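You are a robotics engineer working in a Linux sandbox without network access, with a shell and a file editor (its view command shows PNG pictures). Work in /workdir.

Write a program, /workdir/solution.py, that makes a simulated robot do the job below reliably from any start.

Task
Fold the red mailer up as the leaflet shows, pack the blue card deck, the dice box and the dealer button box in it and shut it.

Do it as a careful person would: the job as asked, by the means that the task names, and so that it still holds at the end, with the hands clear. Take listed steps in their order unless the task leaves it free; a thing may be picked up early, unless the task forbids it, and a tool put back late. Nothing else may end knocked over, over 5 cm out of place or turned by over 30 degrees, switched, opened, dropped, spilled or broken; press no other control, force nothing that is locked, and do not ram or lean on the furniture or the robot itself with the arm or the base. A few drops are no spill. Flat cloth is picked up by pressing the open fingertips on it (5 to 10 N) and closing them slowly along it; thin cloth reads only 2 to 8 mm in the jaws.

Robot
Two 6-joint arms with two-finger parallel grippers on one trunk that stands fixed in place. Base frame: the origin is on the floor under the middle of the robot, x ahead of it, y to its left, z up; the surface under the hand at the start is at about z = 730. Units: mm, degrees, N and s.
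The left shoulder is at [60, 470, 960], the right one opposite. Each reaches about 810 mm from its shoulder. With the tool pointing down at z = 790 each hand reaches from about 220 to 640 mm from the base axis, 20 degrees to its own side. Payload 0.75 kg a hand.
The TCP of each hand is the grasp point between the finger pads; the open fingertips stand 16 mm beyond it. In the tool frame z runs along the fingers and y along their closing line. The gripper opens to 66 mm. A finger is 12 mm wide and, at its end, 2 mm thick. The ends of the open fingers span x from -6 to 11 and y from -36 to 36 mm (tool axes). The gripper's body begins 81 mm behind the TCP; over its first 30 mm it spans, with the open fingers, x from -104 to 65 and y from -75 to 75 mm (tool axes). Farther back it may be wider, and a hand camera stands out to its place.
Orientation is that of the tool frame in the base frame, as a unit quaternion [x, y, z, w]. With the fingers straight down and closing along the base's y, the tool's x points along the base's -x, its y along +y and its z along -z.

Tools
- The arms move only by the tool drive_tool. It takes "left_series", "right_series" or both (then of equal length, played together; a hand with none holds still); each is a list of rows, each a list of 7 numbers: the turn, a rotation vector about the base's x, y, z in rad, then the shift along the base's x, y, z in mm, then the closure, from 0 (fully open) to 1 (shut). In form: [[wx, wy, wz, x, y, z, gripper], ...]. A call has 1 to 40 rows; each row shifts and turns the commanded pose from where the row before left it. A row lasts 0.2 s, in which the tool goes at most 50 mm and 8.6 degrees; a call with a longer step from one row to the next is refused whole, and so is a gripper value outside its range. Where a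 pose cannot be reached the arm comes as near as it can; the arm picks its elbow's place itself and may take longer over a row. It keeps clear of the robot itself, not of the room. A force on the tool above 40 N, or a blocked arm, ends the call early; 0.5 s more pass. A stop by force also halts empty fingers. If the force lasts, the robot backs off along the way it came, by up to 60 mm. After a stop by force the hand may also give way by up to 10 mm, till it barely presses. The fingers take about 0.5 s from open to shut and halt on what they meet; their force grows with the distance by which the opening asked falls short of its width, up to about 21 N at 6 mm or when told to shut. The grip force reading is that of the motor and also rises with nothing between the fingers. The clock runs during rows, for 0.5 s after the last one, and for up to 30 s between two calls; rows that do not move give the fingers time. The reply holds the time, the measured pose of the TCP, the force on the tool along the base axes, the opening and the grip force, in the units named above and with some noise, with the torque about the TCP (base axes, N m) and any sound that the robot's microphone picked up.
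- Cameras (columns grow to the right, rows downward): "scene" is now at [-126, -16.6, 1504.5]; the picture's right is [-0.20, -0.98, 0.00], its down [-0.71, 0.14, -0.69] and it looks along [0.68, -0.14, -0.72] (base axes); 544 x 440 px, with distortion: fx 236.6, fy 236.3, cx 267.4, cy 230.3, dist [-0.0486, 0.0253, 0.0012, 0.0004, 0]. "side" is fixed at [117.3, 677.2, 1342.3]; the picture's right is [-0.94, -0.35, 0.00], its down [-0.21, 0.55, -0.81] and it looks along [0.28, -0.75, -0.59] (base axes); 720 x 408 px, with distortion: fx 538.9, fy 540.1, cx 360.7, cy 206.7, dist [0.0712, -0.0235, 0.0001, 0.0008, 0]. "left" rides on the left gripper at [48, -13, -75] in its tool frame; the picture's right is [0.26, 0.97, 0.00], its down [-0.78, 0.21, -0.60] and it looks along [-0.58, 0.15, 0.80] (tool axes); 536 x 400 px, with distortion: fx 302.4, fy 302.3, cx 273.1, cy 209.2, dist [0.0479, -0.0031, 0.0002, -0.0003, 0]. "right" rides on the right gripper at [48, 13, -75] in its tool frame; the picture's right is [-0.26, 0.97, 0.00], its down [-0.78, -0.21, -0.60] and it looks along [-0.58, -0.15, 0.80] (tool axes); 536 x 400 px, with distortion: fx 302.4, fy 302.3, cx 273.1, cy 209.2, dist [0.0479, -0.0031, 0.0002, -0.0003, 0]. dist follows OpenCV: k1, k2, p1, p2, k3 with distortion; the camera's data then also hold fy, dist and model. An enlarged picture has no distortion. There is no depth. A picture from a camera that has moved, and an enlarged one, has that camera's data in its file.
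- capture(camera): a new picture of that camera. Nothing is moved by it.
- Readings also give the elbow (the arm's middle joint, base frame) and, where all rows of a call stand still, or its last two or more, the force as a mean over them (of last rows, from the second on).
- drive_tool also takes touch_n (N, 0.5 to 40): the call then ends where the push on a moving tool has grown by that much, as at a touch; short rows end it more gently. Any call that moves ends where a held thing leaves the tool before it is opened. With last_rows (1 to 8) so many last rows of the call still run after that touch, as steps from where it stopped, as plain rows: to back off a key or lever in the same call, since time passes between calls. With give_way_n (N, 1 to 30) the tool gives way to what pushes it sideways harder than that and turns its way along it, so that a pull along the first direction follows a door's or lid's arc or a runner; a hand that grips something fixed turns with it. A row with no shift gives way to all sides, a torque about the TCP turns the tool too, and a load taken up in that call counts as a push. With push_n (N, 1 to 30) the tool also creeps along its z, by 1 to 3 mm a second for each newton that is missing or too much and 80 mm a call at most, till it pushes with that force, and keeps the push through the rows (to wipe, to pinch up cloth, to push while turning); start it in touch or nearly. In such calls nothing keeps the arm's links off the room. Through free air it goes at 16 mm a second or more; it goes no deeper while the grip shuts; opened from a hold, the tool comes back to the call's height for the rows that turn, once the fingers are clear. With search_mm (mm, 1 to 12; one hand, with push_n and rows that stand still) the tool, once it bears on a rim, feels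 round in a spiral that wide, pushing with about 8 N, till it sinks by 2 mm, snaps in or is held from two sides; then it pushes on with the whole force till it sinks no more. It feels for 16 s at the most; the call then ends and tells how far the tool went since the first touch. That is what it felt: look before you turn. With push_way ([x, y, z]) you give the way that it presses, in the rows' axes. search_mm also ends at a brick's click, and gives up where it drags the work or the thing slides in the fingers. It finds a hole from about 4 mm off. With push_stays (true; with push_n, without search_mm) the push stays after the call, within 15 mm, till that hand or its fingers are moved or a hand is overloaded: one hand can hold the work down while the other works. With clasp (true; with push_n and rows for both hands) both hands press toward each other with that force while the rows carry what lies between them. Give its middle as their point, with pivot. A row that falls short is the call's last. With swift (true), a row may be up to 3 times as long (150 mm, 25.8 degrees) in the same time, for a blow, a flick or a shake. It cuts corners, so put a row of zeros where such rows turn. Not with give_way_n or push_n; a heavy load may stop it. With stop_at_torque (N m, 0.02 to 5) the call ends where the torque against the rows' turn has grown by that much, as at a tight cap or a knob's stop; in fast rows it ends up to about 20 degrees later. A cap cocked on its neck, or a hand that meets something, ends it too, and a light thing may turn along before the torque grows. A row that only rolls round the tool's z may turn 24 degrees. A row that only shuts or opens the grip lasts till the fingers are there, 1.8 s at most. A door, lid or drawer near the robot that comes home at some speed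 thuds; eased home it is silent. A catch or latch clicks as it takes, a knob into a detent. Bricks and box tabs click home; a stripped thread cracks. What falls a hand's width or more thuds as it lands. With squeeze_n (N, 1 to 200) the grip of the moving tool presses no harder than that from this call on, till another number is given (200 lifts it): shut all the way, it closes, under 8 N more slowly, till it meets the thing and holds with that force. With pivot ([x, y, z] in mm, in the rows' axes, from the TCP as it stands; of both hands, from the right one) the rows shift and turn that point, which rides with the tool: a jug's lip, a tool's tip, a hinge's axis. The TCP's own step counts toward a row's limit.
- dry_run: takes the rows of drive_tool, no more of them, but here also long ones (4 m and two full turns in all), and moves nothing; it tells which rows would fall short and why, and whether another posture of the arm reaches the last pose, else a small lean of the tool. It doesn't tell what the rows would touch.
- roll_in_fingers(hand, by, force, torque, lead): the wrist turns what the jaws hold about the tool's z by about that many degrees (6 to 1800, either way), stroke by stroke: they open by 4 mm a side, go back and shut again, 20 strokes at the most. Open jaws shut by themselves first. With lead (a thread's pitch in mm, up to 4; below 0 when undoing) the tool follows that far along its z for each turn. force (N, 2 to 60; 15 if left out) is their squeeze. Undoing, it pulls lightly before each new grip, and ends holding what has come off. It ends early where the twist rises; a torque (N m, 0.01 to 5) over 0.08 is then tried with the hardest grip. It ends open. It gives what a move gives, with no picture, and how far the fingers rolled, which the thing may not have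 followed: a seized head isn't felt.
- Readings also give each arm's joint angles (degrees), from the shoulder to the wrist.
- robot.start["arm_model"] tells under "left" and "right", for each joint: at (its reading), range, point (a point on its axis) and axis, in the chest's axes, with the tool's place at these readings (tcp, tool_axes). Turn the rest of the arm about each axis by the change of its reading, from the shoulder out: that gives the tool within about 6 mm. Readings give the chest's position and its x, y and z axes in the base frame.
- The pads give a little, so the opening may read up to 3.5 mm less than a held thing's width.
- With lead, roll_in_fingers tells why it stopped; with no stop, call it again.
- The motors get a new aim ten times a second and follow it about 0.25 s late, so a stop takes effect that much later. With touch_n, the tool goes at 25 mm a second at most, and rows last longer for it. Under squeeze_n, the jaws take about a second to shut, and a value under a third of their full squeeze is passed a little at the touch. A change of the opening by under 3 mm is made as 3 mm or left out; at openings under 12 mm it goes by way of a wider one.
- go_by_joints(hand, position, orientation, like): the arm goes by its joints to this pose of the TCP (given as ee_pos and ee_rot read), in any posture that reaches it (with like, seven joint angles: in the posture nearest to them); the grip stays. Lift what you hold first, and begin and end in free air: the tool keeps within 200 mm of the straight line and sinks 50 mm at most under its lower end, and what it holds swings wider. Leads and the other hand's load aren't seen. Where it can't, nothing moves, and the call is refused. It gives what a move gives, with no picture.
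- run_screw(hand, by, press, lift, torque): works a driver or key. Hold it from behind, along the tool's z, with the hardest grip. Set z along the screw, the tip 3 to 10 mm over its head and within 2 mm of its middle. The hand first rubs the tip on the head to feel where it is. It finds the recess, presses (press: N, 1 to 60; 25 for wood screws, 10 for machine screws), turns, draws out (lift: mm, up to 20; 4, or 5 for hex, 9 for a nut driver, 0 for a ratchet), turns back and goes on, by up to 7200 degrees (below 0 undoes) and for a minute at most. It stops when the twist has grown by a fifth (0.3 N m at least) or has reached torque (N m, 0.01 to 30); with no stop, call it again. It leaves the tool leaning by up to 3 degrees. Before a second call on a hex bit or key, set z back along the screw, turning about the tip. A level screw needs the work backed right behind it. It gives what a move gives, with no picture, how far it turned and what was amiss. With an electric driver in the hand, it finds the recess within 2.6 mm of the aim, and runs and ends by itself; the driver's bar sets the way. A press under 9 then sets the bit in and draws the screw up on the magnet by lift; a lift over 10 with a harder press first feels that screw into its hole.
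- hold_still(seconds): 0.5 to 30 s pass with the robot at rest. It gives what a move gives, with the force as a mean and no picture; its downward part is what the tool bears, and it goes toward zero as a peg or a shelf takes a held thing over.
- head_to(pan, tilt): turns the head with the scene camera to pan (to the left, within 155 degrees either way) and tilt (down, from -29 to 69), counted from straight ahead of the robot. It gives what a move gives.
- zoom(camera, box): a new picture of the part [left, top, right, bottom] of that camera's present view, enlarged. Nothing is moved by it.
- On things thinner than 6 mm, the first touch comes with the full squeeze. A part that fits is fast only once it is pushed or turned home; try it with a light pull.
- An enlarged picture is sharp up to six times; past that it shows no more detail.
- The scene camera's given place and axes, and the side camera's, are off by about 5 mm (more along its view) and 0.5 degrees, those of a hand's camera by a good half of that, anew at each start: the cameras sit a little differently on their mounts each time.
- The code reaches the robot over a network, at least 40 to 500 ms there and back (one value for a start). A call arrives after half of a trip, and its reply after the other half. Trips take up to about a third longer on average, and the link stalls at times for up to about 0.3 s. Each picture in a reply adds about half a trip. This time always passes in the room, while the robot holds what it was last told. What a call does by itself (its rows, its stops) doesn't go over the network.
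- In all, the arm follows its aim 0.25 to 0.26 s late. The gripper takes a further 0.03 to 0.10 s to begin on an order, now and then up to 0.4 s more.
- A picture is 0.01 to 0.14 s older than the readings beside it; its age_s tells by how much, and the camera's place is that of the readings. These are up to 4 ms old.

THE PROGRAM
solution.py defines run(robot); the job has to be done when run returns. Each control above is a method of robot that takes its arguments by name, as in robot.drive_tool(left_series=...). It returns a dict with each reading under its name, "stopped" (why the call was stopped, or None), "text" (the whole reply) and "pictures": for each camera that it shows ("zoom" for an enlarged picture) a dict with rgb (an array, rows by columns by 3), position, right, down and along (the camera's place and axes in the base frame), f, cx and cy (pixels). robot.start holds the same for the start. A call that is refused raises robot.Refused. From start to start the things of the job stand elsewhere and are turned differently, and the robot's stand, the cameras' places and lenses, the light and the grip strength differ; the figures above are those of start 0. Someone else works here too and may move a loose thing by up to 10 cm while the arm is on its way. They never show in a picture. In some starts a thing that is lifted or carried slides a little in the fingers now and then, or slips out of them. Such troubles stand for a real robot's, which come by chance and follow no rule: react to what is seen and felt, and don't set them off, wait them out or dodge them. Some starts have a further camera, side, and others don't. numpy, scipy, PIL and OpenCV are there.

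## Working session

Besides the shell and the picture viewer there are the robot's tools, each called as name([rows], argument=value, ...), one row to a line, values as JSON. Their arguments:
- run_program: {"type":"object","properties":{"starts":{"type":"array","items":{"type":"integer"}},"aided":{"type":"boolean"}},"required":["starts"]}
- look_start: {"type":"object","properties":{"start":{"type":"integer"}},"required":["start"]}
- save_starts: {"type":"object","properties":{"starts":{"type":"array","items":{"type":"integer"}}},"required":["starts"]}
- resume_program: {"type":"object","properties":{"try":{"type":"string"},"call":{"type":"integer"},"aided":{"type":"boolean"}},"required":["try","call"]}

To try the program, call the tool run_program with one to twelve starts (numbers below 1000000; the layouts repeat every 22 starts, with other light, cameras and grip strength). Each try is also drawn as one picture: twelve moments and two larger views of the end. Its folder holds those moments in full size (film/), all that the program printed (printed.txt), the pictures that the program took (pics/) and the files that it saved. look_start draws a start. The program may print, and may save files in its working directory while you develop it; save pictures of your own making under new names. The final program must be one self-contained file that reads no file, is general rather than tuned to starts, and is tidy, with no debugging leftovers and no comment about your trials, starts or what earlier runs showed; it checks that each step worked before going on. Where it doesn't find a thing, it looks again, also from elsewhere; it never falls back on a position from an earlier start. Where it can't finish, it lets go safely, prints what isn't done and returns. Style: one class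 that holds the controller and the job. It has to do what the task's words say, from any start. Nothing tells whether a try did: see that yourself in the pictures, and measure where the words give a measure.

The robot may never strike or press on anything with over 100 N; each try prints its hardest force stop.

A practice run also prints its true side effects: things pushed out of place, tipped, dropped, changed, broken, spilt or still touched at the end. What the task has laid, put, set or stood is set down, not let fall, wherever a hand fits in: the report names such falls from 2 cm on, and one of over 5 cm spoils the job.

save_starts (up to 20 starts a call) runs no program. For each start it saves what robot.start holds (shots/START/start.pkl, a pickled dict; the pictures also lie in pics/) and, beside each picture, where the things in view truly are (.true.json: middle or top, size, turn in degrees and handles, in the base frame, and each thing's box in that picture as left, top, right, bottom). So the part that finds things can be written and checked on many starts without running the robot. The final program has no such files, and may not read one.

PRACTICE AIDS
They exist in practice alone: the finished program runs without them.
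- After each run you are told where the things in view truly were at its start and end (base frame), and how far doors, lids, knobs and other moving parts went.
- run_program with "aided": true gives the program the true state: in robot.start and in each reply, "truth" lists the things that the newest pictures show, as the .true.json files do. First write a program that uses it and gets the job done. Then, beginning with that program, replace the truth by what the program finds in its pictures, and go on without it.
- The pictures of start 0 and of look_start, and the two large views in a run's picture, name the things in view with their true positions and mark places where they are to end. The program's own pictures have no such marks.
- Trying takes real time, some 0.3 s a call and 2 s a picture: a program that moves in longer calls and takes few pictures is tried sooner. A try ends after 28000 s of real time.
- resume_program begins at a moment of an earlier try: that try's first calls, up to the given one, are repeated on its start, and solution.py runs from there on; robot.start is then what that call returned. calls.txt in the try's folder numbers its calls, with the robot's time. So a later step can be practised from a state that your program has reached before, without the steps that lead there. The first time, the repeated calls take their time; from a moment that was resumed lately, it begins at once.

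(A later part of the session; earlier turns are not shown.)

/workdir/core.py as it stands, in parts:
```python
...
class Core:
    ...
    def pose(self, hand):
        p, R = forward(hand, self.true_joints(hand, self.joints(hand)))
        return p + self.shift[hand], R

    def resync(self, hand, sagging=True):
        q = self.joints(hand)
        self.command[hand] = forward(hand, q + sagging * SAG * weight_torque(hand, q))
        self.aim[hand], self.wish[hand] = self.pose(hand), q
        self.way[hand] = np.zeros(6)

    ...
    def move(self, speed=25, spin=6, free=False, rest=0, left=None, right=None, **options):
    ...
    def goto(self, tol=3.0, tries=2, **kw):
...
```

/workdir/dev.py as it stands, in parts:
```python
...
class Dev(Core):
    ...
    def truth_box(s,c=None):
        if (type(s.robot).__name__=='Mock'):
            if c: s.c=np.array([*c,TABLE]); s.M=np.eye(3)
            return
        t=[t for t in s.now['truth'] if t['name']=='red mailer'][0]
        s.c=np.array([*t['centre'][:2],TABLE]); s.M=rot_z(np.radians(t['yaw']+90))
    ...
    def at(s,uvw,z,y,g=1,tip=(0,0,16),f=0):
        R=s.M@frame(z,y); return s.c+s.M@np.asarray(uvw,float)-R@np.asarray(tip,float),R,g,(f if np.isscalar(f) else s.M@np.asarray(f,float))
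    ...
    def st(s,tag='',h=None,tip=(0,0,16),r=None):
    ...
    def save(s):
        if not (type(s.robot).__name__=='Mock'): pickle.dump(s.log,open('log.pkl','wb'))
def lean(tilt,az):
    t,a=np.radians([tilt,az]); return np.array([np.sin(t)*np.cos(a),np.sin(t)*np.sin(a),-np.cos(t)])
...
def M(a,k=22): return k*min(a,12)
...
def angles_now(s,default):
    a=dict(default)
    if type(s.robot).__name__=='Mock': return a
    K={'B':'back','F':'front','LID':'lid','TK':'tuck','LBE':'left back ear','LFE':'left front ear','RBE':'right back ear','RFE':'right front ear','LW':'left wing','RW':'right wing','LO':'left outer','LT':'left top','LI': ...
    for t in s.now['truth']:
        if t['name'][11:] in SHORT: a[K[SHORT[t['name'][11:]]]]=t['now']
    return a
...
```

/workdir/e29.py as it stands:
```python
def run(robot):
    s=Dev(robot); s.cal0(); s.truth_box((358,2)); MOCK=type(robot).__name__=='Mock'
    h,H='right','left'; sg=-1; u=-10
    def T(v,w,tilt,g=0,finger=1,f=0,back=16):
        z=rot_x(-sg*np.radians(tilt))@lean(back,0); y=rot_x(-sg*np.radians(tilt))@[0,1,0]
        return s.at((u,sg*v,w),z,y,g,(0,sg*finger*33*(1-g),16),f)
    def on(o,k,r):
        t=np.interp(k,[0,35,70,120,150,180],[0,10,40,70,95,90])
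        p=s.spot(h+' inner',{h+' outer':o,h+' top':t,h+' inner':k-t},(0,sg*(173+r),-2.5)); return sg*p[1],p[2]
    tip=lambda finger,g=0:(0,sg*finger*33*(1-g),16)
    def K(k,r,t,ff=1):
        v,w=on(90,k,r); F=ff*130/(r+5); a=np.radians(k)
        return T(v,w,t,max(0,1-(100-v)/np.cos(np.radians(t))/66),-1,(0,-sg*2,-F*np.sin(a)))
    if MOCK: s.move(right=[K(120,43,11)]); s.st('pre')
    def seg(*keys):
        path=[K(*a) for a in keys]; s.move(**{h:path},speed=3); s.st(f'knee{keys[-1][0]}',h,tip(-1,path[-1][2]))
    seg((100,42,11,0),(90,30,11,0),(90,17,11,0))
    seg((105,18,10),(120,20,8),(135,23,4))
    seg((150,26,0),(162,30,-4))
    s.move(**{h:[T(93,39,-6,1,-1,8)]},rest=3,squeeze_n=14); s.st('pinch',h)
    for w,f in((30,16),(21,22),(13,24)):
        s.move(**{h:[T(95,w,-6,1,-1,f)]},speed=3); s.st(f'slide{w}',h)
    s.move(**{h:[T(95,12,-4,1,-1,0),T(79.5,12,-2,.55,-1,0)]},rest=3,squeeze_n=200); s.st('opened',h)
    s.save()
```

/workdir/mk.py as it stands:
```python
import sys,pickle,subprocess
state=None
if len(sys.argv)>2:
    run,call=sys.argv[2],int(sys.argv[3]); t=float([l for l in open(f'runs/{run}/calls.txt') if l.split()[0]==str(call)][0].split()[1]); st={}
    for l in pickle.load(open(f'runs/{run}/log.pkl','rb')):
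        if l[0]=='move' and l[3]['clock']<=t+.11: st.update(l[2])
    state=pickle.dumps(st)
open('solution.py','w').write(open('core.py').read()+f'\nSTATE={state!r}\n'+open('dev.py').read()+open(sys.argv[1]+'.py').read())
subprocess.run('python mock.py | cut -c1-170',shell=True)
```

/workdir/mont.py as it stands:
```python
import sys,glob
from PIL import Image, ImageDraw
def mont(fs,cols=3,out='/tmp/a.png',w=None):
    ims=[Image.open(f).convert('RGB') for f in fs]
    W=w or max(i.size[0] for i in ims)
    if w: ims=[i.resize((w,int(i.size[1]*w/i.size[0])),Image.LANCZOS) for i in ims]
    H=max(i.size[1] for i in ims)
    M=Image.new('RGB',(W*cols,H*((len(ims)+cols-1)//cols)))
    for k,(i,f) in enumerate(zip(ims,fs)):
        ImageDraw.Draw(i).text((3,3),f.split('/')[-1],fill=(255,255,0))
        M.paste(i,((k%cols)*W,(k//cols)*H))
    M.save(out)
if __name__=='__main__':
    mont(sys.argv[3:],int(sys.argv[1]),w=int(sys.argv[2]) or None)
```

resume_program(try="035_start0", call=158, aided=true)

```text
start 0: the program ran to its end; ended at 420 s after 8 calls; force stops 0; side effects: mo box lid is still touched; mo box right inner is still touched; picture: runs/038_start0/film.png
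truly, at the start (base frame, mm): red mailer middle [312.0, -46.0, 731.0], turned -83.0 degrees; blue card deck middle [551.0, 270.0, 739.0], turned -101.0 degrees; red mailer inside top [316.0, -45.0, 733.0], turned -83.0 degrees; dice box middle [527.0, -207.0, 739.0], turned 27.0 degrees; dealer button box middle [532.0, -305.0, 738.0], turned 78.0 degrees; red mailer left back ear middle [388.0, 86.0, 731.0], turned to 0.0 degrees (shut 90.0, open 0.0); red mailer left outer wall middle [295.0, 86.0, 731.0], turned to -0.0 degrees (shut 90.0, open 0.0); red mailer left wall top middle [291.0, 123.0, 731.0], turned to 0.0 degrees (shut 90.0, open 0.0); red mailer left inner wall middle [286.0, 159.0, 731.0], turned to 0.0 degrees (shut 90.0, open 0.0); red mailer back wall middle [404.0, -34.0, 731.0], turned to -0.0 degrees (shut 90.0, open 0.0); red mailer left front ear middle [206.0, 63.0, 731.0], turned to -0.0 degrees (shut 90.0, open 0.0); red mailer left lid wing middle [481.0, 89.0, 731.0], turned to 0.0 degrees (shut 90.0, open 0.0); red mailer right inner wall middle [338.0, -251.0, 731.0], turned to 0.0 degrees (shut 90.0, open 0.0); red mailer right wall top middle [333.0, -214.0, 731.0], turned to 0.0 degrees (shut 90.0, open 0.0); red mailer right back ear middle [418.0, -154.0, 731.0], turned to 0.0 degrees (shut 90.0, open 0.0); red mailer right outer wall middle [329.0, -177.0, 731.0], turned to -0.0 degrees (shut 90.0, open 0.0)
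truly, at the end (base frame, mm): red mailer middle [358.0, 6.0, 732.0], turned -90.0 degrees; blue card deck middle [553.0, 286.0, 739.0], turned -120.0 degrees; red mailer inside top [362.0, 6.0, 733.0], turned -90.0 degrees; dice box middle [582.0, -193.0, 739.0], turned 9.0 degrees; dealer button box middle [532.0, -305.0, 738.0], turned 78.0 degrees; red mailer right inner wall middle [358.0, -75.0, 768.0], turned to 72.5 degrees (shut 90.0, open 0.0); red mailer right outer wall middle [358.0, -93.0, 766.0], turned to 88.9 degrees (shut 90.0, open 0.0); red mailer right front ear middle [324.0, -89.0, 765.0], turned to 89.4 degrees (shut 90.0, open 0.0); red mailer left lid wing middle [421.0, 119.0, 857.0], turned to 0.1 degrees (shut 90.0, open 0.0); red mailer right wall top middle [358.0, -90.0, 800.0], turned to 88.2 degrees (shut 90.0, open 0.0); red mailer lid middle [422.0, 7.0, 857.0], turned to -7.6 degrees (shut 90.0, open 0.0); red mailer left back ear middle [389.0, 105.0, 764.0], turned to 81.7 degrees (shut 90.0, open 0.0); red mailer front wall middle [297.0, 6.0, 765.0], turned to 87.9 degrees (shut 90.0, open 0.0); red mailer back wall middle [416.0, 7.0, 766.0], turned to 91.0 degrees (shut 90.0, open 0.0); red mailer right lid wing middle [423.0, -106.0, 857.0], turned to -1.4 degrees (shut 90.0, open 0.0); red mailer tuck flap middle [428.0, 7.0, 944.0], turned to 8.2 degrees (shut 90.0, open 0.0)
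truly, parts that move: red mailer left back ear turns from 90 (shut) to 0 (open) degrees: 0 at the start, 0 to 81.8 on the way, 81.7 at the end; red mailer left outer wall turns from 90 (shut) to 0 (open) degrees: -0 at the start, -0 to 0.1 on the way, 0.1 at the end; red mailer left wall top turns from 90 (shut) to 0 (open) degrees: 0 at the start, -0.1 to 0 on the way, -0.1 at the end; red mailer left inner wall turns from 90 (shut) to 0 (open) degrees: 0 at the start, 0 to 0 on the way, 0 at the end; red mailer back wall turns from 90 (shut) to 0 (open) degrees: -0 at the start, -0 to 92.3 on the way, 91 at the end; red mailer left front ear turns from 90 (shut) to 0 (open) degrees: -0 at the start, -0 to 84.5 on the way, 84.5 at the end; red mailer left lid wing turns from 90 (shut) to 0 (open) degrees: 0 at the start, 0 to 0.1 on the way, 0.1 at the end; red mailer right inner wall turns from 90 (shut) to 0 (open) degrees: 0 at the start, 0 to 72.5 on the way, 72.5 at the end
knee90     t=404 box [356.0, 9.0, 731.0] -2 tilt 0 r:[-10.7 -70.6  78.4] F[ 4.8  7.5 -2.7] w24  F=88.0 LBE=81.8 LID=-7.5 LW=0.1 RBE=89.8 RFE=89.9 RI=34.1 RO=90.3 RT=51.5 RW=-1.4 TK=8.2 
knee135    t=407 box [356.0, 9.0, 731.0] -2 tilt 0 r:[-11.4 -68.8  56.4] F[-2.5 -7.1  4.9] w27  B=91.1 F=88.0 LBE=81.8 LID=-7.5 LW=0.1 RBE=90.0 RFE=90.0 RI=43.5 RO=90.3 RT=89.7 RW=-1.4 
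  !! ['stopped in row 5 (right hand): the held thing left the tool; the commanded pose is now the measured one']
knee162    t=410 box [356.0, 8.0, 732.0] -2 tilt 0 r:[ -9.4 -75.9  45.7] F[ 0.3 -0.2 -0.3] w20  B=91.1 F=88.0 LBE=81.8 LID=-7.5 LW=0.1 RBE=89.8 RFE=89.8 RI=59.9 RO=90.2 RT=98.9 RW=-1.4 
pinch      t=412 box [357.0, 7.0, 732.0] -1 tilt 0 r:[ -7.  -87.9  47.2] F[-1.7 -6.7  3.4] w19  B=91.1 F=88.0 LBE=81.8 LID=-7.6 LW=0.1 RBE=89.7 RFE=89.7 RI=62.2 RO=90.1 RT=98.2 RW=-1.4 
slide30    t=413 box [357.0, 7.0, 732.0] 0 tilt 0 r:[ -5.2 -87.9  44.3] F[ 1.9  3.8 21.1] w19  B=91.1 F=88.0 LBE=81.8 LID=-7.4 LW=0.1 RBE=89.7 RFE=89.7 RI=62.2 RO=90.1 RT=98.2 RW=-1.4 
slide21    t=415 box [357.0, 7.0, 732.0] 0 tilt 0 r:[ -5.8 -86.4  35.4] F[-2.3 -2.1 24.2] w22  B=91.1 F=88.0 LBE=81.8 LID=-7.4 LW=0.1 RBE=89.6 RFE=89.6 RI=62.2 RO=90.0 RT=98.3 RW=-1.4 
slide13    t=417 box [357.0, 7.0, 731.0] 0 tilt 0 r:[ -5.8 -85.4  26.3] F[ 0.4  2.8 22.6] w25  B=91.1 F=88.0 LBE=81.8 LID=-7.4 LW=0.1 RBE=89.6 RFE=89.6 RI=62.5 RO=89.9 RT=98.2 RW=-1.4 
opened     t=420 box [358.0, 6.0, 732.0] 0 tilt 0 r:[ -7.5 -87.1  23.7] F[ 4.4  9.  -5.2] w30  B=91.0 F=87.9 LBE=81.7 LID=-7.6 LW=0.1 RBE=89.5 RFE=89.4 RI=72.5 RO=88.9 RT=88.2 RW=-1.4
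```

```bash
cd /workdir; tail -2 runs/038_start0/calls.txt
python - <<'EOF'
t=open('e29.py').read()
i=t.index("    seg((100,42")
t=t[:i]+'''    s.move(**{h:[T(72,18,-4,.5,-1,0)]},rest=1); s.st('low',h)
    s.move(**{h:[T(94,18,-5,1,-1,0)]},rest=4); s.st('pinch',h)
    for w,f in((16,15),(14,25),(12,31)):
        s.move(**{h:[T(95,w,-5,1,-1,f)]},speed=3,rest=1); s.st(f'slide{w}',h)
    s.move(**{h:[T(95,14,-4,1,-1,8),T(79.5,14,-2,.55,-1,0)]},rest=3); s.st('opened',h)
    s.save()
'''
open('e30.py','w').write(t)
EOF
python mk.py e30 038_start0 166 | tail -1
```

```text
165 417.2 s drive_tool
166 420.0 s drive_tool
opened     l[54,27,69,0,86,54] r[59,38,96,-22,42,75] 
```

resume_program(try="038_start0", call=166, aided=true)

```text
start 0: the program ran to its end; ended at 432 s after 6 calls; force stops 0; side effects: mo box lid is still touched; picture: runs/039_start0/film.png
truly, at the start (base frame, mm): red mailer middle [312.0, -46.0, 731.0], turned -83.0 degrees; blue card deck middle [551.0, 270.0, 739.0], turned -101.0 degrees; red mailer inside top [316.0, -45.0, 733.0], turned -83.0 degrees; dice box middle [527.0, -207.0, 739.0], turned 27.0 degrees; dealer button box middle [532.0, -305.0, 738.0], turned 78.0 degrees; red mailer left back ear middle [388.0, 86.0, 731.0], turned to 0.0 degrees (shut 90.0, open 0.0); red mailer left outer wall middle [295.0, 86.0, 731.0], turned to -0.0 degrees (shut 90.0, open 0.0); red mailer left wall top middle [291.0, 123.0, 731.0], turned to 0.0 degrees (shut 90.0, open 0.0); red mailer left inner wall middle [286.0, 159.0, 731.0], turned to 0.0 degrees (shut 90.0, open 0.0); red mailer back wall middle [404.0, -34.0, 731.0], turned to -0.0 degrees (shut 90.0, open 0.0); red mailer left front ear middle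 [206.0, 63.0, 731.0], turned to -0.0 degrees (shut 90.0, open 0.0); red mailer left lid wing middle [481.0, 89.0, 731.0], turned to 0.0 degrees (shut 90.0, open 0.0); red mailer right inner wall middle [338.0, -251.0, 731.0], turned to 0.0 degrees (shut 90.0, open 0.0); red mailer right wall top middle [333.0, -214.0, 731.0], turned to 0.0 degrees (shut 90.0, open 0.0); red mailer right back ear middle [418.0, -154.0, 731.0], turned to 0.0 degrees (shut 90.0, open 0.0); red mailer right outer wall middle [329.0, -177.0, 731.0], turned to -0.0 degrees (shut 90.0, open 0.0)
truly, at the end (base frame, mm): red mailer middle [360.0, 4.0, 733.0], turned -89.0 degrees; blue card deck middle [553.0, 286.0, 739.0], turned -120.0 degrees; red mailer inside top [364.0, 4.0, 735.0], turned -89.0 degrees; dice box middle [582.0, -193.0, 739.0], turned 9.0 degrees; dealer button box middle [532.0, -305.0, 738.0], turned 78.0 degrees; red mailer right inner wall middle [362.0, -87.0, 771.0], turned to 109.3 degrees (shut 90.0, open 0.0); red mailer right outer wall middle [362.0, -94.0, 769.0], turned to 89.9 degrees (shut 90.0, open 0.0); red mailer right front ear middle [328.0, -92.0, 768.0], turned to 89.6 degrees (shut 90.0, open 0.0); red mailer left lid wing middle [422.0, 119.0, 857.0], turned to 0.1 degrees (shut 90.0, open 0.0); red mailer right wall top middle [362.0, -90.0, 804.0], turned to 69.4 degrees (shut 90.0, open 0.0); red mailer lid middle [424.0, 7.0, 858.0], turned to -7.6 degrees (shut 90.0, open 0.0); red mailer front wall middle [300.0, 3.0, 767.0], turned to 87.8 degrees (shut 90.0, open 0.0); red mailer left back ear middle [390.0, 104.0, 764.0], turned to 81.6 degrees (shut 90.0, open 0.0); red mailer back wall middle [418.0, 5.0, 767.0], turned to 91.1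 degrees (shut 90.0, open 0.0); red mailer right lid wing middle [427.0, -105.0, 860.0], turned to -1.3 degrees (shut 90.0, open 0.0); red mailer tuck flap middle [429.0, 9.0, 946.0], turned to 8.2 degrees (shut 90.0, open 0.0)
truly, parts that move: red mailer left back ear turns from 90 (shut) to 0 (open) degrees: 0 at the start, 0 to 81.8 on the way, 81.6 at the end; red mailer left outer wall turns from 90 (shut) to 0 (open) degrees: -0 at the start, -0 to -0 on the way, -0 at the end; red mailer left wall top turns from 90 (shut) to 0 (open) degrees: 0 at the start, 0 to 0 on the way, 0 at the end; red mailer left inner wall turns from 90 (shut) to 0 (open) degrees: 0 at the start, 0 to 0 on the way, 0 at the end; red mailer back wall turns from 90 (shut) to 0 (open) degrees: -0 at the start, -0 to 91.1 on the way, 91.1 at the end; red mailer left front ear turns from 90 (shut) to 0 (open) degrees: -0 at the start, -0 to 84.2 on the way, 84.2 at the end; red mailer left lid wing turns from 90 (shut) to 0 (open) degrees: 0 at the start, 0 to 0.1 on the way, 0.1 at the end; red mailer right inner wall turns from 90 (shut) to 0 (open) degrees: 0 at the start, 0 to 110.2 on the way, 109.3 at the end
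low        t=422 box [360.0, 6.0, 732.0] 2 tilt 0 r:[ -7.  -86.2  28.8] F[-4.5 -9.2  2.3] w33  B=91.1 F=87.9 LBE=81.7 LID=-7.5 LW=0.1 RFE=89.4 RI=65.6 RO=88.7 RT=87.5 RW=-1.4 TK=8.2 
pinch      t=424 box [361.0, 7.0, 732.0] 1 tilt 0 r:[ -6.5 -89.4  28.9] F[0.5 0.  1. ] w20  B=91.1 F=87.9 LBE=81.7 LID=-7.3 LW=0.1 RFE=90.0 RI=81.9 RO=90.3 RT=83.6 RW=-1.4 TK=8.2 
slide16    t=425 box [361.0, 7.0, 731.0] 1 tilt 0 r:[ -6.1 -90.1  28.8] F[-1.   0.5 18.6] w20  B=91.1 F=87.9 LBE=81.7 LID=-7.3 LW=0.1 RFE=90.0 RI=86.0 RO=90.3 RT=80.8 RW=-1.4 TK=8.2 
slide14    t=427 box [361.0, 7.0, 731.0] 1 tilt 0 r:[ -6.  -90.6  26.3] F[-3.9 -5.5 26.9] w20  B=91.1 F=87.9 LBE=81.7 LID=-7.3 LW=0.1 RFE=90.0 RI=86.4 RO=90.3 RT=80.5 RW=-1.4 TK=8.2 
slide12    t=429 box [360.0, 5.0, 731.0] 2 tilt 0 r:[-11.  -98.5   5.4] F[ 3.7  5.2 12.9] w9  B=91.1 F=87.8 LBE=81.6 LFE=84.2 LID=-7.6 LW=0.1 RFE=89.8 RI=110.2 RO=90.3 RT=69.9 TK=8.2 
opened     t=431 box [360.0, 4.0, 733.0] 1 tilt 1 r:[ -7.9 -87.9  24.6] F[ 4.7 10.1 -4.8] w30  B=91.1 F=87.8 LBE=81.6 LID=-7.6 LW=0.1 RFE=89.6 RI=109.3 RO=89.9 RT=69.4 RW=-1.3 TK=8.2
```

```bash
cd /workdir; tail -1 runs/039_start0/calls.txt
python - <<'EOF'
t=open('e29.py').read()
i=t.index("    seg((100,42")
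t=t[:i]+'''    s.resync(h); s.truth_box()
    s.move(**{h:[T(79.5,30,-2,.55,-1,0),T(79.5,100,0,.55,-1,0)]},speed=12)
    s.goto(**{h:[T(92,100,0,1,-1,0)]}); s.goto(**{h:[T(92,84,0,1,-1,0)]},tol=1); s.st('above',h)
    for f in(6,12,18,24,30):
        s.move(**{h:[T(92,73,0,1,-1,f)]},speed=3,rest=1); s.st(f'press{f}',h)
    s.move(**{h:[T(92,76,0,1,-1,0),T(92,100,0,1,-1,0)]},speed=8); s.st('up',h)
    s.save()
'''
open('e31.py','w').write(t)
EOF
python mk.py e31 039_start0 172 | tail -1
```

```text
172 431.4 s drive_tool
up         l[54,27,69,0,86,54] r[59,27,95,-18,50,70] 
```

resume_program(try="039_start0", call=172, aided=true)

```text
start 0: the program ran to its end; ended at 450 s after 12 calls; force stops 0; side effects: mo box lid is still touched; picture: runs/040_start0/film.png
truly, at the start (base frame, mm): red mailer middle [312.0, -46.0, 731.0], turned -83.0 degrees; blue card deck middle [551.0, 270.0, 739.0], turned -101.0 degrees; red mailer inside top [316.0, -45.0, 733.0], turned -83.0 degrees; dice box middle [527.0, -207.0, 739.0], turned 27.0 degrees; dealer button box middle [532.0, -305.0, 738.0], turned 78.0 degrees; red mailer left back ear middle [388.0, 86.0, 731.0], turned to 0.0 degrees (shut 90.0, open 0.0); red mailer left outer wall middle [295.0, 86.0, 731.0], turned to -0.0 degrees (shut 90.0, open 0.0); red mailer left wall top middle [291.0, 123.0, 731.0], turned to 0.0 degrees (shut 90.0, open 0.0); red mailer left inner wall middle [286.0, 159.0, 731.0], turned to 0.0 degrees (shut 90.0, open 0.0); red mailer back wall middle [404.0, -34.0, 731.0], turned to -0.0 degrees (shut 90.0, open 0.0); red mailer left front ear middle [206.0, 63.0, 731.0], turned to -0.0 degrees (shut 90.0, open 0.0); red mailer left lid wing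 middle [481.0, 89.0, 731.0], turned to 0.0 degrees (shut 90.0, open 0.0); red mailer right inner wall middle [338.0, -251.0, 731.0], turned to 0.0 degrees (shut 90.0, open 0.0); red mailer right wall top middle [333.0, -214.0, 731.0], turned to 0.0 degrees (shut 90.0, open 0.0); red mailer right back ear middle [418.0, -154.0, 731.0], turned to 0.0 degrees (shut 90.0, open 0.0); red mailer right outer wall middle [329.0, -177.0, 731.0], turned to -0.0 degrees (shut 90.0, open 0.0)
truly, at the end (base frame, mm): red mailer middle [360.0, 5.0, 731.0], turned -88.0 degrees; blue card deck middle [553.0, 286.0, 739.0], turned -120.0 degrees; red mailer inside top [364.0, 5.0, 733.0], turned -88.0 degrees; dice box middle [582.0, -193.0, 739.0], turned 9.0 degrees; dealer button box middle [532.0, -305.0, 738.0], turned 78.0 degrees; red mailer left lid wing middle [421.0, 119.0, 857.0], turned to 0.1 degrees (shut 90.0, open 0.0); red mailer right wall top middle [363.0, -90.0, 801.0], turned to 69.5 degrees (shut 90.0, open 0.0); red mailer right inner wall middle [363.0, -86.0, 768.0], turned to 108.9 degrees (shut 90.0, open 0.0); red mailer right outer wall middle [363.0, -94.0, 766.0], turned to 89.9 degrees (shut 90.0, open 0.0); red mailer right lid wing middle [428.0, -106.0, 857.0], turned to -1.3 degrees (shut 90.0, open 0.0); red mailer lid middle [425.0, 7.0, 857.0], turned to -7.6 degrees (shut 90.0, open 0.0); red mailer left back ear middle [390.0, 104.0, 764.0], turned to 81.6 degrees (shut 90.0, open 0.0); red mailer tuck flap middle [430.0, 7.0, 944.0], turned to 8.2 degrees (shut 90.0, open 0.0); red mailer back wall middle [419.0, 6.0, 766.0], turned to 91.1 degrees (shut 90.0, open 0.0); red mailer front wall middle [300.0, 3.0, 765.0], turned to 87.8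 degrees (shut 90.0, open 0.0); red mailer left front ear middle [324.0, 101.0, 765.0], turned to 84.2 degrees (shut 90.0, open 0.0)
truly, parts that move: red mailer left back ear turns from 90 (shut) to 0 (open) degrees: 0 at the start, 0 to 81.7 on the way, 81.6 at the end; red mailer left outer wall turns from 90 (shut) to 0 (open) degrees: -0 at the start, -0 to -0 on the way, -0 at the end; red mailer left wall top turns from 90 (shut) to 0 (open) degrees: 0 at the start, 0 to 0 on the way, 0 at the end; red mailer left inner wall turns from 90 (shut) to 0 (open) degrees: 0 at the start, 0 to 0 on the way, 0 at the end; red mailer back wall turns from 90 (shut) to 0 (open) degrees: -0 at the start, -0 to 91.1 on the way, 91.1 at the end; red mailer left front ear turns from 90 (shut) to 0 (open) degrees: -0 at the start, -0 to 84.2 on the way, 84.2 at the end; red mailer left lid wing turns from 90 (shut) to 0 (open) degrees: 0 at the start, 0 to 0.1 on the way, 0.1 at the end; red mailer right inner wall turns from 90 (shut) to 0 (open) degrees: 0 at the start, 0 to 110.2 on the way, 108.9 at the end
above      t=440 box [360.0, 4.0, 733.0] 1 tilt 1 r:[-11.6 -93.3  82.2] F[ 0.2 -1.  -4.5] w0  B=91.1 F=87.8 LBE=81.6 LID=-7.6 LW=0.1 RFE=89.6 RI=109.1 RO=89.9 RT=69.4 RW=-1.3 TK=8.2 
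press6     t=442 box [360.0, 5.0, 732.0] 2 tilt 0 r:[-10.6 -90.9  73.4] F[ 1.2 -0.5  9.6] w0  B=91.1 F=87.8 LBE=81.6 LID=-7.6 LW=0.1 RFE=89.6 RI=109.0 RO=89.9 RT=69.5 RW=-1.3 TK=8.2 
press12    t=443 box [360.0, 5.0, 732.0] 2 tilt 0 r:[-10.4 -91.1  73.4] F[-4.6 -4.6 16.1] w0  B=91.1 F=87.8 LBE=81.6 LID=-7.5 LW=0.1 RFE=89.6 RI=108.9 RO=89.9 RT=69.5 RW=-1.3 TK=8.2 
press18    t=444 box [360.0, 5.0, 732.0] 2 tilt 0 r:[-10.1 -91.2  73.5] F[-3.5 -2.4 22.1] w0  B=91.1 F=87.8 LBE=81.6 LID=-7.5 LW=0.1 RFE=89.6 RI=108.9 RO=89.9 RT=69.5 RW=-1.3 TK=8.2 
press24    t=446 box [360.0, 5.0, 732.0] 2 tilt 0 r:[ -9.9 -91.2  73.5] F[-2.7 -2.1 26.4] w0  B=91.1 F=87.8 LBE=81.6 LID=-7.5 LW=0.1 RFE=89.6 RI=108.8 RO=89.9 RT=69.6 RW=-1.3 TK=8.2 
press30    t=447 box [360.0, 5.0, 731.0] 2 tilt 0 r:[-10.  -91.5  72.7] F[-3.3 -1.6 33.6] w0  B=91.1 F=87.8 LBE=81.6 LID=-7.5 LW=0.1 RFE=89.6 RI=108.8 RO=89.9 RT=69.6 RW=-1.3 TK=8.2 
up         t=450 box [360.0, 5.0, 731.0] 2 tilt 0 r:[ -9.5 -89.5  98.7] F[ 0.1  0.4 -6.1] w0  B=91.1 F=87.8 LBE=81.6 LID=-7.6 LW=0.1 RFE=89.6 RI=108.9 RO=89.9 RT=69.5 RW=-1.3 TK=8.2
```

```bash
cd /workdir; tail -1 runs/040_start0/calls.txt
cat >> dev.py <<'EOF'
def hzoom(s,h,uvw,size):
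    if type(s.robot).__name__=='Mock': return
    p=s.robot.capture(camera=h)['pictures'][h]; tp,tR=s.pose(h); R0=Rot.from_quat(s.now[h+'_ee_rot']).as_matrix()
    d=R0@tR.T@(s.c+s.M@np.array(uvw,float)-tp)+s.now[h+'_ee_pos']-p['position']; k=p['f']/(d@p['along'])
    x=p['cx']+k*d@p['right']; y=p['cy']+k*d@p['down']; w=k*size
    s.robot.zoom(camera=h,box=[float(max(x-w,0)),float(max(y-w*.75,0)),float(min(x+w,536)),float(min(y+w*.75,400))])
EOF
python - <<'EOF'
t=open('e29.py').read()
i=t.index("    seg((100,42")
t=t[:i]+'''    s.truth_box()
    s.goto(**{h:[s.at((-10,-25,85),lean(12,0),(0,1,0),1)]}); hzoom(s,h,(20,-90,5),45)
    s.move(**{h:[T(72,95,0,.4,-1)]}); s.move(**{h:[T(72,14,-2,.4,-1)]},speed=12); s.goto(**{h:[T(84,12,-3,.72,-1)]},tol=1.5); s.st('low',h)
    for n in(4,6,8,10,13,17):
        s.move(**{h:[T(94,12,-3,1,-1,3)]},rest=6,squeeze_n=n); s.st(f'sq{n}',h)
    s.move(**{h:[T(79.5,12,-2,.55,-1,0)]},rest=3,squeeze_n=200); s.st('opened',h)
    s.save()
'''
open('e32.py','w').write(t)
EOF
python mk.py e32 040_start0 184 | tail -1
```

```text
184 449.9 s drive_tool
opened     l[54,27,69,0,86,54] r[59,38,96,-23,41,75] 
```

resume_program(try="040_start0", call=184, aided=true)

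```text
start 0: the program ran to its end; ended at 474 s after 14 calls; force stops 0; side effects: mo box lid is still touched; picture: runs/041_start0/film.png
truly, at the start (base frame, mm): red mailer middle [312.0, -46.0, 731.0], turned -83.0 degrees; blue card deck middle [551.0, 270.0, 739.0], turned -101.0 degrees; red mailer inside top [316.0, -45.0, 733.0], turned -83.0 degrees; dice box middle [527.0, -207.0, 739.0], turned 27.0 degrees; dealer button box middle [532.0, -305.0, 738.0], turned 78.0 degrees; red mailer left back ear middle [388.0, 86.0, 731.0], turned to 0.0 degrees (shut 90.0, open 0.0); red mailer left outer wall middle [295.0, 86.0, 731.0], turned to -0.0 degrees (shut 90.0, open 0.0); red mailer left wall top middle [291.0, 123.0, 731.0], turned to 0.0 degrees (shut 90.0, open 0.0); red mailer left inner wall middle [286.0, 159.0, 731.0], turned to 0.0 degrees (shut 90.0, open 0.0); red mailer back wall middle [404.0, -34.0, 731.0], turned to -0.0 degrees (shut 90.0, open 0.0); red mailer left front ear middle [206.0, 63.0, 731.0], turned to -0.0 degrees (shut 90.0, open 0.0); red mailer left lid wing middle [481.0, 89.0, 731.0], turned to 0.0 degrees (shut 90.0, open 0.0); red mailer right inner wall middle [338.0, -251.0, 731.0], turned to 0.0 degrees (shut 90.0, open 0.0); red mailer right wall top middle [333.0, -214.0, 731.0], turned to 0.0 degrees (shut 90.0, open 0.0); red mailer right back ear middle [418.0, -154.0, 731.0], turned to 0.0 degrees (shut 90.0, open 0.0); red mailer right outer wall middle [329.0, -177.0, 731.0], turned to -0.0 degrees (shut 90.0, open 0.0)
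truly, at the end (base frame, mm): red mailer middle [361.0, 6.0, 731.0], turned -89.0 degrees; blue card deck middle [553.0, 286.0, 739.0], turned -120.0 degrees; red mailer inside top [365.0, 6.0, 733.0], turned -89.0 degrees; dice box middle [582.0, -193.0, 739.0], turned 9.0 degrees; dealer button box middle [532.0, -305.0, 738.0], turned 78.0 degrees; red mailer right outer wall middle [363.0, -93.0, 766.0], turned to 89.9 degrees (shut 90.0, open 0.0); red mailer right front ear middle [329.0, -90.0, 765.0], turned to 89.6 degrees (shut 90.0, open 0.0); red mailer right inner wall middle [363.0, -85.0, 768.0], turned to 109.2 degrees (shut 90.0, open 0.0); red mailer left lid wing middle [422.0, 119.0, 857.0], turned to 0.1 degrees (shut 90.0, open 0.0); red mailer right wall top middle [363.0, -89.0, 801.0], turned to 69.5 degrees (shut 90.0, open 0.0); red mailer lid middle [425.0, 7.0, 857.0], turned to -7.5 degrees (shut 90.0, open 0.0); red mailer left back ear middle [391.0, 105.0, 764.0], turned to 81.5 degrees (shut 90.0, open 0.0); red mailer front wall middle [300.0, 4.0, 765.0], turned to 87.3 degrees (shut 90.0, open 0.0); red mailer back wall middle [419.0, 7.0, 766.0], turned to 91.1 degrees (shut 90.0, open 0.0); red mailer tuck flap middle [432.0, 7.0, 944.0], turned to 5.4 degrees (shut 90.0, open 0.0); red mailer right lid wing middle [428.0, -105.0, 857.0], turned to -1.2 degrees (shut 90.0, open 0.0)
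truly, parts that move: red mailer left back ear turns from 90 (shut) to 0 (open) degrees: 0 at the start, 0 to 81.6 on the way, 81.5 at the end; red mailer left outer wall turns from 90 (shut) to 0 (open) degrees: -0 at the start, -0 to -0 on the way, -0 at the end; red mailer left wall top turns from 90 (shut) to 0 (open) degrees: 0 at the start, 0 to 0 on the way, 0 at the end; red mailer left inner wall turns from 90 (shut) to 0 (open) degrees: 0 at the start, 0 to 0 on the way, 0 at the end; red mailer back wall turns from 90 (shut) to 0 (open) degrees: -0 at the start, -0 to 91.1 on the way, 91.1 at the end; red mailer left front ear turns from 90 (shut) to 0 (open) degrees: -0 at the start, -0 to 84.2 on the way, 84.2 at the end; red mailer left lid wing turns from 90 (shut) to 0 (open) degrees: 0 at the start, 0 to 0.1 on the way, 0.1 at the end; red mailer right inner wall turns from 90 (shut) to 0 (open) degrees: 0 at the start, 0 to 109.7 on the way, 109.2 at the end
low        t=458 box [362.0, 5.0, 732.0] 2 tilt 0 r:[ -8.9 -93.5  11.8] F[ 2.2  3.8 -0.6] w18  B=91.1 F=87.8 LBE=81.6 LID=-7.7 LW=0.1 RFE=89.6 RI=108.5 RO=89.9 RT=69.5 RW=-1.3 TK=5.4 
sq4        t=461 box [362.0, 6.0, 732.0] 2 tilt 0 r:[-10.9 -95.   10.6] F[4.8 5.3 0.3] w11  B=91.1 F=87.8 LBE=81.6 LID=-7.5 LW=0.1 RFE=89.6 RI=109.6 RO=89.9 RT=69.2 RW=-1.3 TK=5.4 
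sq6        t=463 box [362.0, 6.0, 731.0] 2 tilt 0 r:[-11.1 -95.3  10.2] F[ 4.4  3.1 -0.1] w10  B=91.1 F=87.8 LBE=81.6 LID=-7.5 LW=0.1 RFE=89.6 RI=109.7 RO=89.9 RT=69.2 RW=-1.3 TK=5.4 
sq8        t=465 box [361.0, 6.0, 732.0] 1 tilt 0 r:[-11.8 -95.5  10.2] F[ 1.5 -1.  -1.3] w9  B=91.1 F=87.3 LBE=81.5 LID=-7.4 LW=0.1 RFE=89.6 RI=109.2 RO=90.0 RT=70.9 RW=-1.3 TK=5.4 
sq10       t=468 box [361.0, 6.0, 731.0] 1 tilt 0 r:[-11.6 -95.1   9.9] F[3.7 4.8 0.8] w9  B=91.1 F=87.3 LBE=81.5 LID=-7.4 LW=0.1 RFE=89.9 RI=109.3 RO=90.3 RT=70.8 RW=-1.3 TK=5.4 
sq13       t=470 box [361.0, 6.0, 732.0] 1 tilt 0 r:[-12.3 -95.3  10.5] F[-0.6 -1.4  0. ] w9  B=91.1 F=87.3 LBE=81.5 LID=-7.5 LW=0.1 RFE=89.8 RI=109.1 RO=90.3 RT=70.9 RW=-1.3 TK=5.4 
sq17       t=472 box [361.0, 6.0, 731.0] 1 tilt 0 r:[-12.6 -95.6  10.1] F[ 3.7  5.3 -0.3] w9  B=91.1 F=87.3 LBE=81.5 LID=-7.5 LW=0.1 RFE=89.9 RI=109.2 RO=90.3 RT=70.9 RW=-1.2 TK=5.4 
opened     t=474 box [361.0, 6.0, 731.0] 1 tilt 0 r:[-12.8 -95.    8.8] F[ 5.7  8.2 -6.1] w29  B=91.1 F=87.3 LBE=81.5 LID=-7.5 LW=0.1 RFE=89.6 RI=109.2 RO=89.9 RT=69.5 RW=-1.2 TK=5.4
```

```bash
cd /workdir; ls runs/041_start0/pics; python mont.py 2 760 runs/041_start0/pics/*.png
```

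```text
244_right.json
244_right.png
245_zoom.json
245_zoom.png
```

View /tmp/a.png

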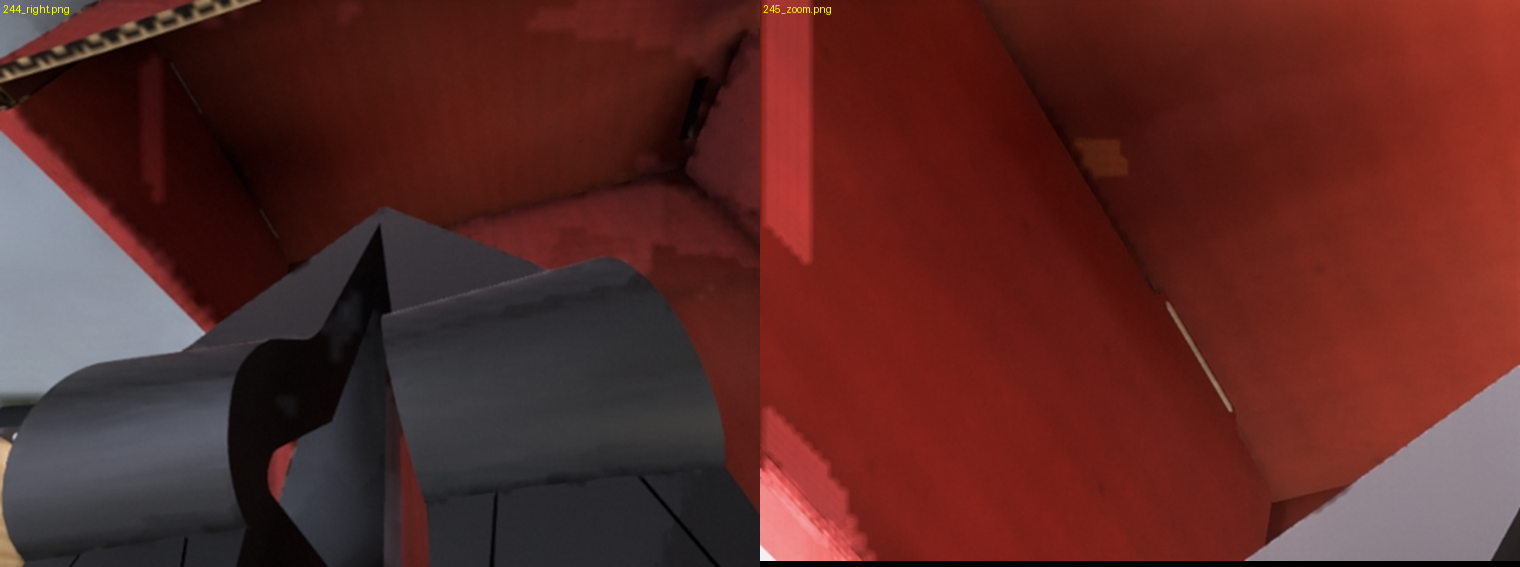

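```bash
cd /workdir; python - <<'EOF'
import json,glob,numpy as np,collections,pickle
D=collections.defaultdict(list); shown=set()
for k in range(20):
    T={}
    for f in glob.glob(f'shots/{k}/pics/*.true.json'):
        j=json.load(open(f)); j=j if isinstance(j,list) else j.get('things',j)
        for t in j: T[t['name']]=t
    m=T['red mailer']; c=np.array(m['centre'][:2],float)
    for n,t in T.items():
        if n.startswith('red mailer ') and 'centre' in t:
            D[n].append(np.linalg.norm(np.array(t['centre'][:2])-c))
    if k==0:
        for n in('red mailer','red mailer right inner wall','red mailer right wall top','red mailer inside'):
            if n in T: print({a:b for a,b in T[n].items() if a!='box'})
for n,v in D.items(): print(n,len(v),round(np.mean(v),2),round(np.std(v),2))
l=pickle.load(open('runs/041_start0/log.pkl','rb'))[-1][3]; print(l['text'][-400:]); print([k for k in l])
EOF
```

```text
{'name': 'red mailer', 'centre': [312.0, -46.0, 731.0], 'size': [196.0, 118.0, 3.0], 'yaw': -83.0, 'tilt': 0, 'foot_top_z': [730.0, 733.0]}
{'name': 'red mailer right inner wall', 'centre': [338.0, -251.0, 731.0], 'handles': [[341.0, -276.0, 731.0]], 'moves': 'turns', 'axis': [-0.99, -0.13, 0.0], 'pivot': [334.0, -217.0, 731.0], 'now': 0.0, 'shut_open': [90.0, 0.0]}
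{'name': 'red mailer right wall top', 'centre': [333.0, -214.0, 731.0], 'moves': 'turns', 'axis': [-0.99, -0.13, 0.0], 'pivot': [333.0, -211.0, 731.0], 'now': 0.0, 'shut_open': [90.0, 0.0]}
{'name': 'red mailer inside', 'top': [316.0, -45.0, 733.0], 'size': [152.0, 91.0], 'yaw': -83.0}
red mailer left back ear 17 152.09 0.35
red mailer left outer wall 20 132.36 0.49
red mailer left wall top 19 169.74 0.41
red mailer left inner wall 17 206.55 0.37
red mailer back wall 19 93.29 0.46
red mailer left front ear 16 151.96 0.35
red mailer left lid wing 13 216.18 0.41
red mailer right inner wall 14 206.8 0.38
red mailer right wall top 14 170.02 0.46
red mailer right back ear 16 152.15 0.52
red mailer right outer wall 15 132.65 0.48
red mailer right lid wing 15 216.23 0.17
red mailer front wall 10 92.48 0.48
red mailer lid 12 184.73 0.3
red mailer tuck flap 2 272.05 0.02
red mailer right front ear 1 152.08 0.0
.49, 8.65, -5.59]
right_wrist_torque: [-0.08, -0.02, -0.05]
right_gripper_width: 29.4
right_grasp_force: 0.1
right_joint angles: [57.8, 39.3, 0.0, 94.5, -19.8, 42.9, 74.2]
right_elbow: [186.1, -270.1, 1153.9]
right joints allow a turn about the tool's z of: [100.0, -250.0]
chest position: [0.1, -0.1, 960.1]
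chest axes: [[1.0, 0.0, 0.0], [0.0, 1.0, 0.0], [0.0, 0.0, 1.0]]
head pan, tilt: [0.1, 58.1]
['stopped', 'text', 'clock', 'left_ee_pos', 'left_ee_rot', 'left_wrist_force', 'left_mean force', 'left_wrist_torque', 'left_gripper_width', 'left_grasp_force', 'left_joint angles', 'left_elbow', 'right_ee_pos', 'right_ee_rot', 'right_wrist_force', 'right_mean force', 'right_wrist_torque', 'right_gripper_width', 'right_grasp_force', 'right_joint angles', 'right_elbow', "right joints allow a turn about the tool's z of", 'chest position', 'chest axes', 'head pan, tilt', 'truth']
```

```bash
cd /workdir; python - <<'EOF'
import json,glob,numpy as np,collections,pickle
D=collections.defaultdict(list)
for k in range(20):
    T={}
    for f in glob.glob(f'shots/{k}/pics/*.true.json'):
        j=json.load(open(f)); j=j if isinstance(j,list) else j.get('things',j)
        for t in j: T[t['name']]=t
    m=T['red mailer']; c=np.array(m['centre'][:2],float)
    for n,t in T.items():
        if 'pivot' in t:
            a=np.array(t['axis'][:2]); a/=np.linalg.norm(a); nn=np.array([-a[1],a[0]]); n=n.replace('left ','').replace('right ','')[11:]
            D[n].append([abs((np.array(t[x][:2])-c)@nn) for x in('pivot','centre')]+[abs((np.array(t['handles'][0][:2])-c)@nn) if 'handles' in t else 0])
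for n,v in D.items(): print(n,len(v),np.mean(v,0).round(2))
Z=collections.defaultdict(list)
for r in glob.glob('runs/03[4-9]*/log.pkl')+glob.glob('runs/04*/log.pkl'):
    for l in pickle.load(open(r,'rb')):
        if l[0]!='move': continue
        T={t['name']:t for t in l[3]['truth']}
        if all('red mailer'+n in T for n in('',' right inner wall',' right wall top',' right outer wall')) and T['red mailer']['centre'][2]<732 and T['red mailer right outer wall']['now']>89:
            i,t,o=[T['red mailer right '+n] for n in('inner wall','wall top','outer wall')]
            Z[round(t['now']/5)*5].append([t['now'],i['now'],o['pivot'][2],t['pivot'][2],i['pivot'][2],i['centre'][2],t['pivot'][1]-o['pivot'][1],i['pivot'][1]-t['pivot'][1]])
for k in sorted(Z): print(k,len(Z[k]),np.mean(Z[k],0).round(1))
EOF
```

```text
back ear 33 [ 94.86 121.34 141.91]
outer wall 35 [ 98.28 132.49   0.  ]
wall top 33 [166.3  169.86   0.  ]
inner wall 31 [173.14 206.66 232.35]
back wall 19 [59.11 93.29  0.  ]
front ear 17 [ 94.9  121.35 141.81]
lid wing 28 [ 86.96 112.31 138.11]
front wall 10 [58.79 92.48  0.  ]
lid 12 [127.14 184.73   0.  ]
tuck flap 2 [241.55 272.05 294.97]
5 1 [  5.9  20.5 732.  800.  806.  836.    0.    0. ]
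10 2 [ 10.6  10.9 731.  799.  806.  837.    0.    2. ]
25 1 [ 25.6  11.8 731.  799.  806.  832.    1.    3. ]
35 4 [3.660e+01 6.440e+01 7.310e+02 7.995e+02 8.050e+02 7.985e+02 2.000e-01
 4.200e+00]
40 1 [ 38.   75.3 731.  800.  805.  792.    0.    4. ]
50 2 [ 49.6  74.  731.  799.  804.  789.    0.    5. ]
65 2 [ 6.610e+01  7.800e+01  7.315e+02  7.990e+02  8.020e+02  7.780e+02
 -5.000e-01  6.000e+00]
70 14 [6.980e+01 1.098e+02 7.310e+02 7.993e+02 8.020e+02 7.680e+02 1.000e-01
 6.700e+00]
75 1 [ 74.2  97.9 731.  799.  801.  768.   -1.    7. ]
80 2 [ 80.6  86.2 731.  799.  801.  768.    1.    7. ]
90 1 [ 89.7  43.5 731.  799.  799.  776.    1.    7. ]
100 1 [ 98.2  62.5 731.  799.  799.  767.    0.    6. ]
```

```bash
cd /workdir; tail -1 runs/041_start0/calls.txt
python - <<'EOF'
t=open('e29.py').read()
i=t.index("    seg((100,42")
t=t[:i]+'''    s.truth_box()
    def st(tag):
        if MOCK: return
        a=angles_now(s,{}); o,t,i=np.radians([a.get('right '+k,90) for k in('outer','top','inner')]); p,R=s.pose(h)
        print(tag,np.degrees([o,t,i]),'tab v %.2f z %.2f'%(98.28+68*np.cos(o)+6.85*np.cos(o+t)+69*np.cos(o+t+i),1.5+68*np.sin(o)+6.85*np.sin(o+t)+69*np.sin(o+t+i)),'tip z %.1f'%((p+R[:,2]*16)[2]-730),s.now['right_gripper_width'],s.now['right_grasp_force'],s.now['right_wrist_force'][2])
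    s.goto(**{h:[T(82,34,-2,.65,-1)]},tol=1.5); st('low')
    s.move(**{h:[T(94,34,-2,1,-1,0)]},rest=6,squeeze_n=16); st('sq16')
    for n,w in((12,31),(9,28),(7,25),(5,22),(4,19),(3,16),(2,13),(1,10)):
        s.move(**{h:[T(94,w,-2,1,-1,n*1.7)]},speed=.7,squeeze_n=n); st(f'sq{n}')
    s.move(**{h:[T(79.5,10,-2,.55,-1,0)]},rest=3,squeeze_n=200); st('opened')
    s.save()
'''
open('e33.py','w').write(t)
EOF
python mk.py e33 041_start0 198 | tail -1
```

```text
198 474.0 s drive_tool
pre        l[54,27,69,0,86,54] r[57,31,103,-16,30,71] 
```

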